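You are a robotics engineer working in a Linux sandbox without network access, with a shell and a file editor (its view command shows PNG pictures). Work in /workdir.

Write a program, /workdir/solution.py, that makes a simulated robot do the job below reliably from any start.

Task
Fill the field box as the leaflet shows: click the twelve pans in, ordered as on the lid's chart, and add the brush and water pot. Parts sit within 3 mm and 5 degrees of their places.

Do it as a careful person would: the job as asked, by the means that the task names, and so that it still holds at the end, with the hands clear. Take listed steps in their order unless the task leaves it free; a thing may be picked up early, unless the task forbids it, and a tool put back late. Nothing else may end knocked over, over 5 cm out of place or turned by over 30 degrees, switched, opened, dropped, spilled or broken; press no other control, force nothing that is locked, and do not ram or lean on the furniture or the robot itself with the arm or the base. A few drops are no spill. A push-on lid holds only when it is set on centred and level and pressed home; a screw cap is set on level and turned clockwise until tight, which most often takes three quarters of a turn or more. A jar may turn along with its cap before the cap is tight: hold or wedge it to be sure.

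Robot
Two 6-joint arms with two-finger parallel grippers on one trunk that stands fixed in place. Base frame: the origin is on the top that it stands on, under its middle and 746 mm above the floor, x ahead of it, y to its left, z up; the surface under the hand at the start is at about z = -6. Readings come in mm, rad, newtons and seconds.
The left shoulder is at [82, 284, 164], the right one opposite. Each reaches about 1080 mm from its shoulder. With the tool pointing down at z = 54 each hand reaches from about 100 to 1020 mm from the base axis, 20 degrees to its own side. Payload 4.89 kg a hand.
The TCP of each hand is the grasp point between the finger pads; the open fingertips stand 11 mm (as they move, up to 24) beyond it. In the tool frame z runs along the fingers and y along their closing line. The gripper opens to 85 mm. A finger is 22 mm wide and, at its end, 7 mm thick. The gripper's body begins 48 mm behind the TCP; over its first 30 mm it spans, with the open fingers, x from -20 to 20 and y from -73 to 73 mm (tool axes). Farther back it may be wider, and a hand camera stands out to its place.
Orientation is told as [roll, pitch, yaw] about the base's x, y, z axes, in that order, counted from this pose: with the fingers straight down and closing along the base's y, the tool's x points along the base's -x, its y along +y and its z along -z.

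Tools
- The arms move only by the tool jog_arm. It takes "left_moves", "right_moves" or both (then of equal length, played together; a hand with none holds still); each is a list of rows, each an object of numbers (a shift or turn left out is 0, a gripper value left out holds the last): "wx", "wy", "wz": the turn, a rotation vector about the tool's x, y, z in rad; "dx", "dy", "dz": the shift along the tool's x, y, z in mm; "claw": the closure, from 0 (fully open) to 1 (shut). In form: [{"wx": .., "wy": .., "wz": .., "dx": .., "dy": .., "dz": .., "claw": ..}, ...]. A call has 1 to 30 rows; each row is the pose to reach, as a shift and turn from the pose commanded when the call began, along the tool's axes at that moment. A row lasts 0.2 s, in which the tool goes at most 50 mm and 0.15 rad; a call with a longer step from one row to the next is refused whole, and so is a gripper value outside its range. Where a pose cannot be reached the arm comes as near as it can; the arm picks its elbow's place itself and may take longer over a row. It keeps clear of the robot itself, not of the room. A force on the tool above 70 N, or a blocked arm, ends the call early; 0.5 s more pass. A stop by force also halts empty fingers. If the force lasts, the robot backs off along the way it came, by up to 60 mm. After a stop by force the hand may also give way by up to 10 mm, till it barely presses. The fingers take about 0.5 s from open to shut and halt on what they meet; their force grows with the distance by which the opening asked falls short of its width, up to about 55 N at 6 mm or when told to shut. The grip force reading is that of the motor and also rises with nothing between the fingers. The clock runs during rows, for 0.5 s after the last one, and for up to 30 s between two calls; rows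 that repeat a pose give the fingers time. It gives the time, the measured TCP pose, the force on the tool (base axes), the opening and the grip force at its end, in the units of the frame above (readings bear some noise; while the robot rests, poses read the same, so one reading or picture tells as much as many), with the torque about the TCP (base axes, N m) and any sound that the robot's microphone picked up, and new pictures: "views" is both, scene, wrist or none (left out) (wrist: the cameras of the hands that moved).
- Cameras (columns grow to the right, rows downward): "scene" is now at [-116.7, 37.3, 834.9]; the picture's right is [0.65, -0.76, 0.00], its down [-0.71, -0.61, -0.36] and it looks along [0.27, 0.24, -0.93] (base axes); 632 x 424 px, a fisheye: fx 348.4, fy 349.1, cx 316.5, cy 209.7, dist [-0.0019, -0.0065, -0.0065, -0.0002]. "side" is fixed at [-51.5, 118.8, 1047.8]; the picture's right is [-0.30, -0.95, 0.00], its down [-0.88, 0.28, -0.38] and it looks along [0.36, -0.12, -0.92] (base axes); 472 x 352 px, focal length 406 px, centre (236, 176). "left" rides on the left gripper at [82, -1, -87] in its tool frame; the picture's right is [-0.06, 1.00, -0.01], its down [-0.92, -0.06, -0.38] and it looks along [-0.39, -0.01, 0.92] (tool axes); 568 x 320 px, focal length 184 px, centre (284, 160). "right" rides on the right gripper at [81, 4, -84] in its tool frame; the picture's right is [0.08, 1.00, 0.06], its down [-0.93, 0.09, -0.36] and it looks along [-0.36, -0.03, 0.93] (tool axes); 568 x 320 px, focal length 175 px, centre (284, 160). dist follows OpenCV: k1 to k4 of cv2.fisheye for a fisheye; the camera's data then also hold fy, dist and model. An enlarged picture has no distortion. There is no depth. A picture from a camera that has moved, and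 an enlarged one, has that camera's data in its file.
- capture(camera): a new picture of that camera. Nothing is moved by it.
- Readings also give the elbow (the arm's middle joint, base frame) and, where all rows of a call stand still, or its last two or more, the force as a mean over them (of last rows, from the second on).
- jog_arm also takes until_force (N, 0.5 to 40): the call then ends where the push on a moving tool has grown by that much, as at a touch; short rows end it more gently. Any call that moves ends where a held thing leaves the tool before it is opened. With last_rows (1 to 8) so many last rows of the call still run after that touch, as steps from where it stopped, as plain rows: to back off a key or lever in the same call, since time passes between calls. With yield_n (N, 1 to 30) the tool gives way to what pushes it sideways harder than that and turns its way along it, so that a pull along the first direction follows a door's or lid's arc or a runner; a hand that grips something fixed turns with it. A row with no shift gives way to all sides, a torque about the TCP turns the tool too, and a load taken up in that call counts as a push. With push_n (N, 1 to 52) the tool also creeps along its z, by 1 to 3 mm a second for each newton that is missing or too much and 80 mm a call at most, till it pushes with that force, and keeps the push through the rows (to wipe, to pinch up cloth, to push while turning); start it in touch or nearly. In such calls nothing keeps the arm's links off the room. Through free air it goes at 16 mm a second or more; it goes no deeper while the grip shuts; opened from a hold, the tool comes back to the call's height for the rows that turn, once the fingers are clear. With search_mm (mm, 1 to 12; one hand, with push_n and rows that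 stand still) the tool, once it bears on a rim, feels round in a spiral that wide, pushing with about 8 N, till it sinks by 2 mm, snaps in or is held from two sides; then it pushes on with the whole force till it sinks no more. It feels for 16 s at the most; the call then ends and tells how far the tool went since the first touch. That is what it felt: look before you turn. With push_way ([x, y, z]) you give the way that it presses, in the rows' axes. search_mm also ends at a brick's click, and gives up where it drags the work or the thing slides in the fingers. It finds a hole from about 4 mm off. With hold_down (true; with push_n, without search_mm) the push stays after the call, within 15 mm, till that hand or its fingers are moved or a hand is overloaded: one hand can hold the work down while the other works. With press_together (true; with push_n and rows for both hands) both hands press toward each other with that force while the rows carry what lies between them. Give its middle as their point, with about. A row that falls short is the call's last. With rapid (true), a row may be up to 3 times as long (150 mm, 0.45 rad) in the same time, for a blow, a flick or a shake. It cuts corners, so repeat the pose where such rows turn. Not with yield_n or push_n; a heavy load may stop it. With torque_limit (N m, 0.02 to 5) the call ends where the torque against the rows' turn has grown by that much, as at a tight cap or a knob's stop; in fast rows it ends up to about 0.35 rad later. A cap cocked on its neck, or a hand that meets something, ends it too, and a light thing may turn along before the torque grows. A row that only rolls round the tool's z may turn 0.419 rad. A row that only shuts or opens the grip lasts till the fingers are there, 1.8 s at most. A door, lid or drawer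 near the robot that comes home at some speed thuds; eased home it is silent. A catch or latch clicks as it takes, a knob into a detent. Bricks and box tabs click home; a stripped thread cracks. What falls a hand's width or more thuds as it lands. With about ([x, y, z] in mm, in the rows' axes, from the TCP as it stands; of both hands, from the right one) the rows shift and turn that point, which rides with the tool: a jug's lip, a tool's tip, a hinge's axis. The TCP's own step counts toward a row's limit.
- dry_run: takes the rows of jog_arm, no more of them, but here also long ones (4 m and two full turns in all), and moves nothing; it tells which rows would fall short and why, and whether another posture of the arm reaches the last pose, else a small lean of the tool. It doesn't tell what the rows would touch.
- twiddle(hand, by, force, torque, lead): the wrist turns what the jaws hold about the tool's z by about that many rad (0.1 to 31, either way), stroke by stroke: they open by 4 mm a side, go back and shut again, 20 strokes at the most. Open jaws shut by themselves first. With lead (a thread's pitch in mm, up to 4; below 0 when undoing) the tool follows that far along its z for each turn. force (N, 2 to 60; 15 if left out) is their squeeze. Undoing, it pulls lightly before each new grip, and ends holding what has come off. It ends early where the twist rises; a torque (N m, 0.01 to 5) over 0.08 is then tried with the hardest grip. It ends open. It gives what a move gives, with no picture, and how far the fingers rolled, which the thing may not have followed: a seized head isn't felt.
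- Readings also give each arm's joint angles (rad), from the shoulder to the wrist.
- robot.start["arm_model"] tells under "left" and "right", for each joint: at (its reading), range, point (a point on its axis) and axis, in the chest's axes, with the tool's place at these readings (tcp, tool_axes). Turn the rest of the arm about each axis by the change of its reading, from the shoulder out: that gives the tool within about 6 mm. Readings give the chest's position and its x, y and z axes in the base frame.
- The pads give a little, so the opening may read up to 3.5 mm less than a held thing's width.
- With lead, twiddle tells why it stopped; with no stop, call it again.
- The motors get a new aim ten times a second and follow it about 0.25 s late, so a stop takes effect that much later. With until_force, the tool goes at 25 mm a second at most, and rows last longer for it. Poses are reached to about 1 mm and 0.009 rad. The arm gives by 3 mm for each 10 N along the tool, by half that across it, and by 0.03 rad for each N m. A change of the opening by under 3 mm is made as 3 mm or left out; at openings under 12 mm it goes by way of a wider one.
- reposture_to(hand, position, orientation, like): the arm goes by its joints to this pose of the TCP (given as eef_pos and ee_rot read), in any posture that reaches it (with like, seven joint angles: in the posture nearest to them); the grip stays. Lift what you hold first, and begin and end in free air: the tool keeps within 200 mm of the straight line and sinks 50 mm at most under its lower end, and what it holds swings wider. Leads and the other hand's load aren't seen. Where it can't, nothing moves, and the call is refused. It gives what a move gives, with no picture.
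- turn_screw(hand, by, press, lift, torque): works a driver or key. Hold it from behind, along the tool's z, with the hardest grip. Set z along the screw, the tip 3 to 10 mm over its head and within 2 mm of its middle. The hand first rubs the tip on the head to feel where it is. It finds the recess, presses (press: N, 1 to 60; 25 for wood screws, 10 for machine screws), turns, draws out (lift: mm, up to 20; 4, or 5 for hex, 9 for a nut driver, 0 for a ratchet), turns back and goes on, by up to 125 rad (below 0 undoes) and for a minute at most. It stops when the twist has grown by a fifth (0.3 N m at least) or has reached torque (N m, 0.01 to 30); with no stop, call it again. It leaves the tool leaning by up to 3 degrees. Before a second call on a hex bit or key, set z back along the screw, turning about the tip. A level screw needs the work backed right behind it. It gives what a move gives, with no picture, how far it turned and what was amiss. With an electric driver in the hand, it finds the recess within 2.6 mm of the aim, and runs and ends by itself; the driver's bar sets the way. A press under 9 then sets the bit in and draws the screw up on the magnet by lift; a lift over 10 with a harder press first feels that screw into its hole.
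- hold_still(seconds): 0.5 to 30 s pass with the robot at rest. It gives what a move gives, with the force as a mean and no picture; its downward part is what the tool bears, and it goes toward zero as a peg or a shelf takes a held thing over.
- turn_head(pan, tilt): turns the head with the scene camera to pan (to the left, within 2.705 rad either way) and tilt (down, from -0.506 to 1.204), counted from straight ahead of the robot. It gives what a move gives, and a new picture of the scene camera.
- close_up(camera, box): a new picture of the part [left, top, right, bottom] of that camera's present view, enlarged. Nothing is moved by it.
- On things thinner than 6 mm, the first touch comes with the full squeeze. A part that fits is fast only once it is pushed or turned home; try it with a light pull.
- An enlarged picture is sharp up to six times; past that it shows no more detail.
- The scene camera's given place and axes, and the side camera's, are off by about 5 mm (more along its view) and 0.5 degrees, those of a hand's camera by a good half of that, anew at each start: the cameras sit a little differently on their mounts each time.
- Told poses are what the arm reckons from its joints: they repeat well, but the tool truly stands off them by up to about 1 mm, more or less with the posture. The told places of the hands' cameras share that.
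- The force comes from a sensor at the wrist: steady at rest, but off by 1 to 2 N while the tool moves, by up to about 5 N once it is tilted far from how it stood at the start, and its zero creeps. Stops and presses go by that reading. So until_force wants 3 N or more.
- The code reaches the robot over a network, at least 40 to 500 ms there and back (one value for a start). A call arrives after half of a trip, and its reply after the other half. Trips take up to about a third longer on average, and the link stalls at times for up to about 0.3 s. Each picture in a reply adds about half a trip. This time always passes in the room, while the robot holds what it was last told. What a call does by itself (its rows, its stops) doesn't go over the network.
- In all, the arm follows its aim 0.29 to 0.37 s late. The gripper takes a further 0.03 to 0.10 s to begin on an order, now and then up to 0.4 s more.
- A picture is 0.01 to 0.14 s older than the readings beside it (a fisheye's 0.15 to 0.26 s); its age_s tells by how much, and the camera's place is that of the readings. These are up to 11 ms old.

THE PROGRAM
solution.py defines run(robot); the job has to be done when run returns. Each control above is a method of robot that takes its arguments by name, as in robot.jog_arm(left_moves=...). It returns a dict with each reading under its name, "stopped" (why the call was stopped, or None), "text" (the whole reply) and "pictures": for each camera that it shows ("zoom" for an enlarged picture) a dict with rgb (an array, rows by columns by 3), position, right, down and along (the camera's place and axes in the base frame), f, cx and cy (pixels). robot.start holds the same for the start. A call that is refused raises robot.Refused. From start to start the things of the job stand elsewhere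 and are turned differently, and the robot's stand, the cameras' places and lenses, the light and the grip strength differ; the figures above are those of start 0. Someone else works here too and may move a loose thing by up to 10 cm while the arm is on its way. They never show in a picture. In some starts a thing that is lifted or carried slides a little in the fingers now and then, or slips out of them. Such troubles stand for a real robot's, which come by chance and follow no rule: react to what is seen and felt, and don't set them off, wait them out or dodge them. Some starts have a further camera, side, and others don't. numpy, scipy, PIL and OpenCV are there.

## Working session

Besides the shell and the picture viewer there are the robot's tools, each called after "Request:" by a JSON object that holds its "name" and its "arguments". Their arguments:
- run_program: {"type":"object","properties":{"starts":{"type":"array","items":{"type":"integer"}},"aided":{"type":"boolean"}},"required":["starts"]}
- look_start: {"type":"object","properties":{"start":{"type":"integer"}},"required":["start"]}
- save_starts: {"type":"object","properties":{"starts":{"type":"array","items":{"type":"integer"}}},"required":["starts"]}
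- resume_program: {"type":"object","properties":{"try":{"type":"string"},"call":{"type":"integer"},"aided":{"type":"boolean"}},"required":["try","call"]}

Start 0 reads:
time: 0.0
left_eef_pos: [495.1, 355.6, 292.9]
left_ee_rot: [0.0, 0.0, 0.0]
left_wrist_force: [0.0, 0.0, 0.0]
left_ft_torque: [0.0, 0.0, 0.0]
left_width: 85.2
left_grasp_force: 0.1
left_joint angles: [-0.162, -0.166, 0.0, 1.861, 1.695, 1.571, -0.164]
left_elbow: [-7.9, 402.0, 583.1]
right_eef_pos: [557.6, -61.8, 240.0]
right_ee_rot: [0.002, 0.0, -0.002]
right_wrist_force: [0.0, 0.0, 0.0]
right_ft_torque: [0.0, 0.0, 0.0]
right_width: 85.2
right_grasp_force: 0.1
right_joint angles: [0.403, 0.279, 0.0, 1.525, 1.805, 1.569, 0.405]
right_elbow: [164.9, -368.0, 573.1]
chest position: [-0.1, 0.1, 164.0]
chest axes: [[1.0, -0.0003, 0.0], [0.0003, 1.0, 0.0], [0.0, 0.0, 1.0]]
head pan, tilt: [0.71, 1.201]
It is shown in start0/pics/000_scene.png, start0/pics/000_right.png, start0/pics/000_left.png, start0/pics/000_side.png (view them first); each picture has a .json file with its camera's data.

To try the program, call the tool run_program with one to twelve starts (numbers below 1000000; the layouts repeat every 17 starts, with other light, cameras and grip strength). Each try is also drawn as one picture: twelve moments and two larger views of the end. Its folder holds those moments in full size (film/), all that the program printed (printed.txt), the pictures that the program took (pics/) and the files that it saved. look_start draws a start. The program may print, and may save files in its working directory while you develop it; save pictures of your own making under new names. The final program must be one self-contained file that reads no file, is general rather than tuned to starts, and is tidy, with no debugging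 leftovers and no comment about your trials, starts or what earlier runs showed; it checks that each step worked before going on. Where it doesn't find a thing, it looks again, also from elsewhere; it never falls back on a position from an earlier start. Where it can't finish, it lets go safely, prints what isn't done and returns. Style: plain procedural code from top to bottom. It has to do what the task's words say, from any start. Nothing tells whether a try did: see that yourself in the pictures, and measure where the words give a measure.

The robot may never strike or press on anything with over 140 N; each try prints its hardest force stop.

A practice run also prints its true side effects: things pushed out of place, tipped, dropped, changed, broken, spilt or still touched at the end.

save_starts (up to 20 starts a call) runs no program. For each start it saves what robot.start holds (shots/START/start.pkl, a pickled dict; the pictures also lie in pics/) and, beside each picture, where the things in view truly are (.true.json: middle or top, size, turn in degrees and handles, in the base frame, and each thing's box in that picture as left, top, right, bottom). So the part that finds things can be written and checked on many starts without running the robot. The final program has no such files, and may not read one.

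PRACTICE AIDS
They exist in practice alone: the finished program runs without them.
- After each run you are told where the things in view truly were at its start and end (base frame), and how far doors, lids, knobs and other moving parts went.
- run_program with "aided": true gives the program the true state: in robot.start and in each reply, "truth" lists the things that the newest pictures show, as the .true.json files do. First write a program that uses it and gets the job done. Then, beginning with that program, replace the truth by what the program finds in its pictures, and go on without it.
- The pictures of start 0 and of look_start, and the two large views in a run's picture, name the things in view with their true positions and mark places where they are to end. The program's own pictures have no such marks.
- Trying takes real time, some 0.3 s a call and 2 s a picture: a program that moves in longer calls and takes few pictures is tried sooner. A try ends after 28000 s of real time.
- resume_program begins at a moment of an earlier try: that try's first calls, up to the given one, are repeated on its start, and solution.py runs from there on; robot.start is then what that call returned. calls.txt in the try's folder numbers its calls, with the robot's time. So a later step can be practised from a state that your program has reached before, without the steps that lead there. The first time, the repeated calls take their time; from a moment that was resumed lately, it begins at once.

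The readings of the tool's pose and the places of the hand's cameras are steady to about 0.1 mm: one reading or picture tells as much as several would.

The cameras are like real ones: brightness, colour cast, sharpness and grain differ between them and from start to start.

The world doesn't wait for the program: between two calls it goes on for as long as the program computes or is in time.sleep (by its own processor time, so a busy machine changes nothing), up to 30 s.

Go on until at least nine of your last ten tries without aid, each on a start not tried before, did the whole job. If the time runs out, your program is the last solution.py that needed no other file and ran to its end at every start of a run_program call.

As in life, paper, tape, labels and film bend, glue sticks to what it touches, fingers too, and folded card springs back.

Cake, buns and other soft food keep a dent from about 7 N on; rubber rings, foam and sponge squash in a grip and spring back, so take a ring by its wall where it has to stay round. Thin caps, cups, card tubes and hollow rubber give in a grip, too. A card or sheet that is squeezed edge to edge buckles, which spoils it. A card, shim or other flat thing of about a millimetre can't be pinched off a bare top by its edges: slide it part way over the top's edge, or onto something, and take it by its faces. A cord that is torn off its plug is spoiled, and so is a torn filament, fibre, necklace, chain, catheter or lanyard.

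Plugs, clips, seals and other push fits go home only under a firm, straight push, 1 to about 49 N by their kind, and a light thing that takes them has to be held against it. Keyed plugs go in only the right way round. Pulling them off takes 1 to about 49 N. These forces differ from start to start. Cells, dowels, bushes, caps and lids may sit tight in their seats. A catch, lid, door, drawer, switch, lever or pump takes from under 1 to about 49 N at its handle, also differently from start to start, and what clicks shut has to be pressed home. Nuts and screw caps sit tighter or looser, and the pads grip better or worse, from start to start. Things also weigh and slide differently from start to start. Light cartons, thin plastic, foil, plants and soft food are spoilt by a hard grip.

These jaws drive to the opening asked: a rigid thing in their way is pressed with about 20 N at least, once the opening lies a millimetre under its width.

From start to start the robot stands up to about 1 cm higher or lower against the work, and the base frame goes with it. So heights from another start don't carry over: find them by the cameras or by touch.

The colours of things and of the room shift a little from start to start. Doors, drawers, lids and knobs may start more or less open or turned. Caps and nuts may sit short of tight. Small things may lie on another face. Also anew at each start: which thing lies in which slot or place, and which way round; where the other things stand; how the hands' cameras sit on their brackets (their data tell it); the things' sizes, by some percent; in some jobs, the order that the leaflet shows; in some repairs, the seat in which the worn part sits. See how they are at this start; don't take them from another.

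```bash
cd /workdir && ls -laR . | head -50 && for f in start0/pics/*.json; do echo $f; cat $f; echo; done; nproc; python3 --version
```

```text
.:
total 16
drwxr-xr-x  4 agent agent 4096 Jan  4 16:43 .
drwxr-xr-x 22 root  root  4096 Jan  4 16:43 ..
drwxr-xr-x  2 agent agent 4096 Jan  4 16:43 pics
drwxr-xr-x  3 agent agent 4096 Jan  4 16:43 start0

./pics:
total 8
drwxr-xr-x 2 agent agent 4096 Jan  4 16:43 .
drwxr-xr-x 4 agent agent 4096 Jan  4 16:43 ..

./start0:
total 12
drwxr-xr-x 3 agent agent 4096 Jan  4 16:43 .
drwxr-xr-x 4 agent agent 4096 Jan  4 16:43 ..
drwxr-xr-x 2 agent agent 4096 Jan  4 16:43 pics

./start0/pics:
total 1288
drwxr-xr-x 2 agent agent   4096 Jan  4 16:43 .
drwxr-xr-x 3 agent agent   4096 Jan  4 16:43 ..
-rw-r--r-- 1 agent agent    196 Jan  1  1970 000_left.json
-rw-r--r-- 1 agent agent 283931 Jan  1  1970 000_left.png
-rw-r--r-- 1 agent agent    196 Jan  1  1970 000_right.json
-rw-r--r-- 1 agent agent 306525 Jan  1  1970 000_right.png
-rw-r--r-- 1 agent agent    272 Jan  1  1970 000_scene.json
-rw-r--r-- 1 agent agent 387219 Jan  1  1970 000_scene.png
-rw-r--r-- 1 agent agent    195 Jan  1  1970 000_side.json
-rw-r--r-- 1 agent agent 308250 Jan  1  1970 000_side.png
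start0/pics/000_left.json
{"position": [412.3, 354.0, 379.9], "right": [0.0597, 0.9982, 0.0133], "down": [0.9212, -0.0603, 0.3843], "along": [0.3845, -0.0107, -0.9231], "f": 184.3, "cx": 284.0, "cy": 160.0, "age_s": 0.037}
start0/pics/000_right.json
{"position": [475.8, -57.5, 323.9], "right": [-0.0743, 0.9955, -0.0588], "down": [0.9291, 0.0905, 0.3586], "along": [0.3623, -0.028, -0.9317], "f": 174.9, "cx": 284.0, "cy": 160.0, "age_s": 0.023}
start0/pics/000_scene.json
{"position": [-116.7, 37.3, 834.9], "right": [0.6522, -0.758, 0.0], "down": [-0.7065, -0.6079, -0.3624], "along": [0.2747, 0.2363, -0.932], "f": 348.4, "cx": 316.5, "cy": 209.7, "fy": 349.1, "dist": [-0.0019, -0.0065, -0.0065, -0.0002], "model": "fisheye", "age_s": 0.184}
start0/pics/000_side.json
{"position": [-51.5, 118.8, 1047.8], "right": [-0.305, -0.9524, 0.0], "down": [-0.8804, 0.282, -0.3813], "along": [0.3631, -0.1163, -0.9244], "f": 406.0, "cx": 236.0, "cy": 176.0, "age_s": 0.038}
2
Python 3.13.15
```

View /workdir/start0/pics/000_scene.png

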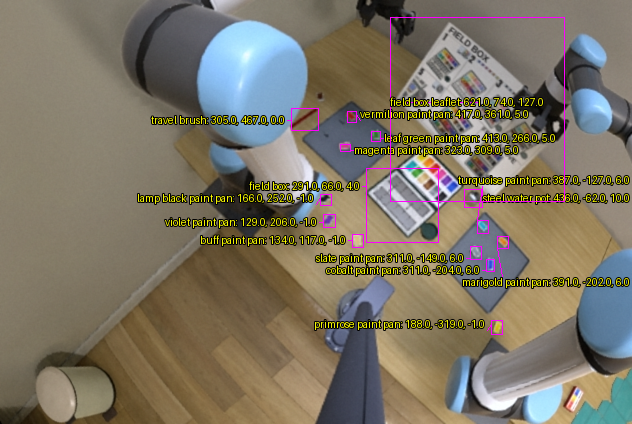

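View /workdir/start0/pics/000_right.png

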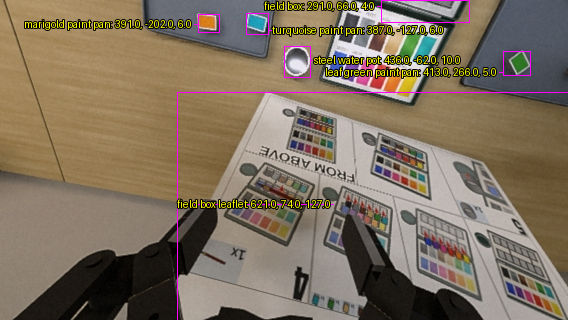

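View /workdir/start0/pics/000_left.png

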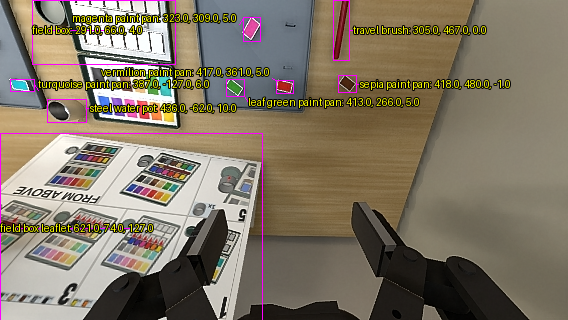

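View /workdir/start0/pics/000_side.png

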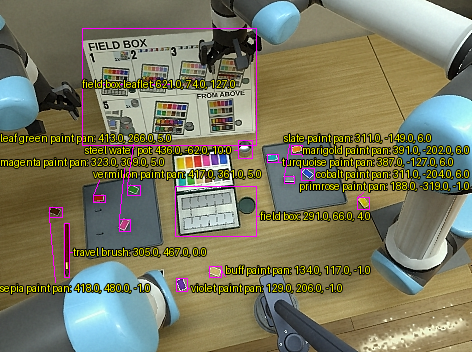

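Request:
{"name": "save_starts", "arguments": {"starts": [0,1,2,3,4,5,6,7,8,9,10,11,12,13,14,15,16]}}

```text
shots/0: start.pkl, pics/000_scene.true.json, pics/000_right.true.json, pics/000_left.true.json, pics/000_side.true.json
shots/1: start.pkl, pics/000_scene.true.json, pics/000_right.true.json, pics/000_left.true.json, pics/000_side.true.json
shots/2: start.pkl, pics/000_scene.true.json, pics/000_right.true.json, pics/000_left.true.json, pics/000_side.true.json
shots/3: start.pkl, pics/000_scene.true.json, pics/000_right.true.json, pics/000_left.true.json, pics/000_side.true.json
shots/4: start.pkl, pics/000_scene.true.json, pics/000_right.true.json, pics/000_left.true.json, pics/000_side.true.json
shots/5: start.pkl, pics/000_scene.true.json, pics/000_right.true.json, pics/000_left.true.json, pics/000_side.true.json
shots/6: start.pkl, pics/000_scene.true.json, pics/000_right.true.json, pics/000_left.true.json, pics/000_side.true.json
shots/7: start.pkl, pics/000_scene.true.json, pics/000_right.true.json, pics/000_left.true.json, pics/000_side.true.json
shots/8: start.pkl, pics/000_scene.true.json, pics/000_right.true.json, pics/000_left.true.json, pics/000_side.true.json
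shots/9: start.pkl, pics/000_scene.true.json, pics/000_right.true.json, pics/000_left.true.json, pics/000_side.true.json
shots/10: start.pkl, pics/000_scene.true.json, pics/000_right.true.json, pics/000_left.true.json, pics/000_side.true.json
shots/11: start.pkl, pics/000_scene.true.json, pics/000_right.true.json, pics/000_left.true.json, pics/000_side.true.json
shots/12: start.pkl, pics/000_scene.true.json, pics/000_right.true.json, pics/000_left.true.json, pics/000_side.true.json
shots/13: start.pkl, pics/000_scene.true.json, pics/000_right.true.json, pics/000_left.true.json, pics/000_side.true.json
shots/14: start.pkl, pics/000_scene.true.json, pics/000_right.true.json, pics/000_left.true.json, pics/000_side.true.json
shots/15: start.pkl, pics/000_scene.true.json, pics/000_right.true.json, pics/000_left.true.json, pics/000_side.true.json
shots/16: start.pkl, pics/000_scene.true.json, pics/000_right.true.json, pics/000_left.true.json, pics/000_side.true.json
```

```bash
cd /workdir && ls shots/0 shots/0/pics; cat shots/0/pics/000_side.true.json; python3 -c "
import pickle
d=pickle.load(open('shots/0/start.pkl','rb'))
for k,v in d.items():
    if k=='pictures':
        for c,p in v.items(): print(c,{a:(b if a!='rgb' else b.shape) for a,b in p.items()})
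    else: print(k,repr(v))
"; pip list 2>/dev/null; free -g
```

```text
shots/0:
pics
start.pkl

shots/0/pics:
000_left.json
000_left.png
000_left.true.json
000_right.json
000_right.png
000_right.true.json
000_scene.json
000_scene.png
000_scene.true.json
000_side.json
000_side.png
000_side.true.json
{"time_s": 0.0, "things": [{"name": "field box", "centre": [291.0, 66.0, 4.0], "size": [213.0, 118.0, 19.0], "yaw": -100.0, "tilt": 0, "foot_top_z": [-6.0, 13.0], "box": [175, 186, 256, 236]}, {"name": "travel brush", "centre": [305.0, 467.0, 0.0], "size": [143.0, 11.0, 11.0], "yaw": 172.0, "tilt": 0, "foot_top_z": [-6.0, 5.0], "box": [64, 223, 69, 277]}, {"name": "steel water pot", "centre": [436.0, -62.0, 10.0], "size": [39.0, 39.0, 32.0], "yaw": -48.0, "tilt": 0, "foot_top_z": [-6.0, 26.0], "box": [238, 140, 252, 158]}, {"name": "primrose paint pan", "centre": [188.0, -319.0, -1.0], "size": [18.0, 28.0, 10.0], "yaw": -76.0, "tilt": 0, "foot_top_z": [-6.0, 4.0], "box": [357, 197, 369, 209]}, {"name": "marigold paint pan", "centre": [391.0, -202.0, 6.0], "size": [18.0, 28.0, 10.0], "yaw": 177.0, "tilt": 0, "foot_top_z": [1.0, 10.0], "box": [291, 145, 302, 154]}, {"name": "vermilion paint pan", "centre": [417.0, 361.0, 5.0], "size": [18.0, 28.0, 10.0], "yaw": 164.0, "tilt": 0, "foot_top_z": [0.0, 10.0], "box": [93, 195, 105, 202]}, {"name": "magenta paint pan", "centre": [323.0, 309.0, 5.0], "size": [18.0, 28.0, 10.0], "yaw": 50.0, "tilt": 0, "foot_top_z": [0.0, 10.0], "box": [119, 219, 130, 231]}, {"name": "violet paint pan", "centre": [129.0, 206.0, -1.0], "size": [18.0, 28.0, 10.0], "yaw": -83.0, "tilt": 0, "foot_top_z": [-6.0, 4.0], "box": [176, 278, 187, 291]}, {"name": "cobalt paint pan", "centre": [311.0, -204.0, 6.0], "size": [18.0, 28.0, 10.0], "yaw": 119.0, "tilt":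 0, "foot_top_z": [1.0, 10.0], "box": [301, 168, 314, 180]}, {"name": "turquoise paint pan", "centre": [387.0, -127.0, 6.0], "size": [18.0, 28.0, 10.0], "yaw": 169.0, "tilt": 0, "foot_top_z": [1.0, 10.0], "box": [267, 154, 278, 162]}, {"name": "leaf green paint pan", "centre": [413.0, 266.0, 5.0], "size": [18.0, 28.0, 10.0], "yaw": -41.0, "tilt": 0, "foot_top_z": [0.0, 10.0], "box": [127, 185, 140, 195]}, {"name": "buff paint pan", "centre": [134.0, 117.0, -1.0], "size": [18.0, 28.0, 10.0], "yaw": -39.0, "tilt": 0, "foot_top_z": [-6.0, 4.0], "box": [209, 266, 221, 277]}, {"name": "sepia paint pan", "centre": [418.0, 480.0, -1.0], "size": [18.0, 28.0, 10.0], "yaw": 144.0, "tilt": 0, "foot_top_z": [-6.0, 4.0], "box": [49, 207, 62, 217]}, {"name": "slate paint pan", "centre": [311.0, -149.0, 6.0], "size": [18.0, 28.0, 10.0], "yaw": -16.0, "tilt": 0, "foot_top_z": [1.0, 10.0], "box": [284, 176, 294, 183]}, {"name": "lamp black paint pan", "centre": [166.0, 252.0, -1.0], "size": [18.0, 28.0, 10.0], "yaw": 76.0, "tilt": 0, "foot_top_z": [-6.0, 4.0]}, {"name": "field box leaflet", "centre": [621.0, 74.0, 127.0], "size": [420.0, 193.0, 265.0], "yaw": -102.0, "tilt": 0, "foot_top_z": [-6.0, 260.0], "box": [82, 28, 256, 145]}]}stopped None
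text 'time: 0.0\nleft_eef_pos: [495.1, 355.6, 292.9]\nleft_ee_rot: [0.0, 0.0, 0.0]\nleft_wrist_force: [0.0, 0.0, 0.0]\nleft_ft_torque: [0.0, 0.0, 0.0]\nleft_width: 85.2\nleft_grasp_force: 0.1\nleft_joint angles: [-0.162, -0.166, 0.0, 1.861, 1.695, 1.571, -0.164]\nleft_elbow: [-7.9, 402.0, 583.1]\nright_eef_pos: [557.6, -61.8, 240.0]\nright_ee_rot: [0.002, 0.0, -0.002]\nright_wrist_force: [0.0, 0.0, 0.0]\nright_ft_torque: [0.0, 0.0, 0.0]\nright_width: 85.2\nright_grasp_force: 0.1\nright_joint angles: [0.403, 0.279, 0.0, 1.525, 1.805, 1.569, 0.405]\nright_elbow: [164.9, -368.0, 573.1]\nchest position: [-0.1, 0.1, 164.0]\nchest axes: [[1.0, -0.0003, 0.0], [0.0003, 1.0, 0.0], [0.0, 0.0, 1.0]]\nhead pan, tilt: [0.71, 1.201]'
time 0.0
left_eef_pos [495.1, 355.6, 292.9]
left_ee_rot [0.0, 0.0, 0.0]
left_wrist_force [0.0, 0.0, 0.0]
left_ft_torque [0.0, 0.0, 0.0]
left_width 85.2
left_grasp_force 0.1
left_joint angles [-0.162, -0.166, 0.0, 1.861, 1.695, 1.571, -0.164]
left_elbow [-7.9, 402.0, 583.1]
right_eef_pos [557.6, -61.8, 240.0]
right_ee_rot [0.002, 0.0, -0.002]
right_wrist_force [0.0, 0.0, 0.0]
right_ft_torque [0.0, 0.0, 0.0]
right_width 85.2
right_grasp_force 0.1
right_joint angles [0.403, 0.279, 0.0, 1.525, 1.805, 1.569, 0.405]
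right_elbow [164.9, -368.0, 573.1]
chest position [-0.1, 0.1, 164.0]
chest axes [[1.0, -0.0003, 0.0], [0.0003, 1.0, 0.0], [0.0, 0.0, 1.0]]
head pan, tilt [0.71, 1.201]
scene {'position': array([-116.7,   37.3,  834.9]), 'right': array([ 0.6522, -0.758 ,  0.    ]), 'down': array([-0.7065, -0.6079, -0.3624]), 'along': array([ 0.2747,  0.2363, -0.932 ]), 'f': 348.4, 'cx': 316.5, 'cy': 209.7, 'fy': 349.1, 'dist': array([-0.0019, -0.0065, -0.0065, -0.0002]), 'model': 'fisheye', 'age_s': 0.184, 'rgb': (424, 632, 3)}
right {'position': array([475.8, -57.5, 323.9]), 'right': array([-0.0743,  0.9955, -0.0588]), 'down': array([0.9291, 0.0905, 0.3586]), 'along': array([ 0.3623, -0.028 , -0.9317]), 'f': 174.9, 'cx': 284.0, 'cy': 160.0, 'age_s': 0.023, 'rgb': (320, 568, 3)}
left {'position': array([412.3, 354. , 379.9]), 'right': array([0.0597, 0.9982, 0.0133]), 'down': array([ 0.9212, -0.0603,  0.3843]), 'along': array([ 0.3845, -0.0107, -0.9231]), 'f': 184.3, 'cx': 284.0, 'cy': 160.0, 'age_s': 0.037, 'rgb': (320, 568, 3)}
side {'position': array([ -51.5,  118.8, 1047.8]), 'right': array([-0.305 , -0.9524,  0.    ]), 'down': array([-0.8804,  0.282 , -0.3813]), 'along': array([ 0.3631, -0.1163, -0.9244]), 'f': 406.0, 'cx': 236.0, 'cy': 176.0, 'age_s': 0.038, 'rgb': (352, 472, 3)}
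arm_model {'left': {'at': [-0.16301, -0.16633, 0.0, 1.86087, 1.69524, 1.57027, -0.16336], 'range': [[-2.96706, 2.96706], [-1.65806, 1.95477], [0.0, 0.0], [0.03491, 2.86234], [-1.15192, 4.76475], [-2.96706, 2.96706], [-3.05433, 3.05433]], 'point': [[60.0, 420.0, 0.0], [82.4, 283.8, 0.0], [82.4, 283.8, 0.0], [-8.3, 401.7, 419.2], [375.6, 464.8, 370.8], [396.2, 339.5, 370.8], [494.9, 355.7, 270.9]], 'axis': [[0.0, 0.0, -1.0], [-0.1623, 0.9867, 0.0], [0.0, 0.0, 0.0], [-0.1623, 0.9867, 0.0], [0.1623, -0.9867, 0.0], [0.9867, 0.1623, 0.0006], [-0.0007, 0.0004, 1.0]], 'slides': [False, False, False, False, False, False, False], 'tcp': [495.0, 355.6, 128.8], 'tool_axes': [[-1.0, 0.0003, -0.0007], [0.0003, 1.0, -0.0004], [0.0007, -0.0004, -1.0]]}, 'right': {'at': [0.40335, 0.27855, 0.0, 1.52559, 1.8045, 1.56923, 0.40492], 'range': [[-2.96706, 2.96706], [-1.65806, 1.95477], [0.0, 0.0], [0.03491, 2.86234], [-1.15192, 4.76475], [-2.96706, 2.96706], [-3.05433, 3.05433]], 'point': [[60.0, -420.0, 0.0], [5.8, -293.1, 0.0], [5.8, -293.1, 0.0], [164.7, -367.7, 408.7], [515.5, -218.0, 318.0], [465.6, -101.2, 318.0], [557.6, -61.8, 218.0]], 'axis': [[0.0, 0.0, 1.0], [-0.3925, 0.9198, 0.0], [0.0, 0.0, 0.0], [-0.3925, 0.9198, 0.0], [0.3925, -0.9198, 0.0], [-0.9198, -0.3925, -0.0004], [-0.0003, 0.0017, -1.0]], 'slides': [False, False, False, False, False, False, False], 'tcp': [557.5, -61.6, 76.0], 'tool_axes': [[-1.0, 0.0016, 0.0003], [0.0016, 1.0, 0.0017], [-0.0003, 0.0017, -1.0]]}}
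               total        used        free      shared  buff/cache   available
Mem:               3           0           3           0           0           3
Swap:              0           0           0
```

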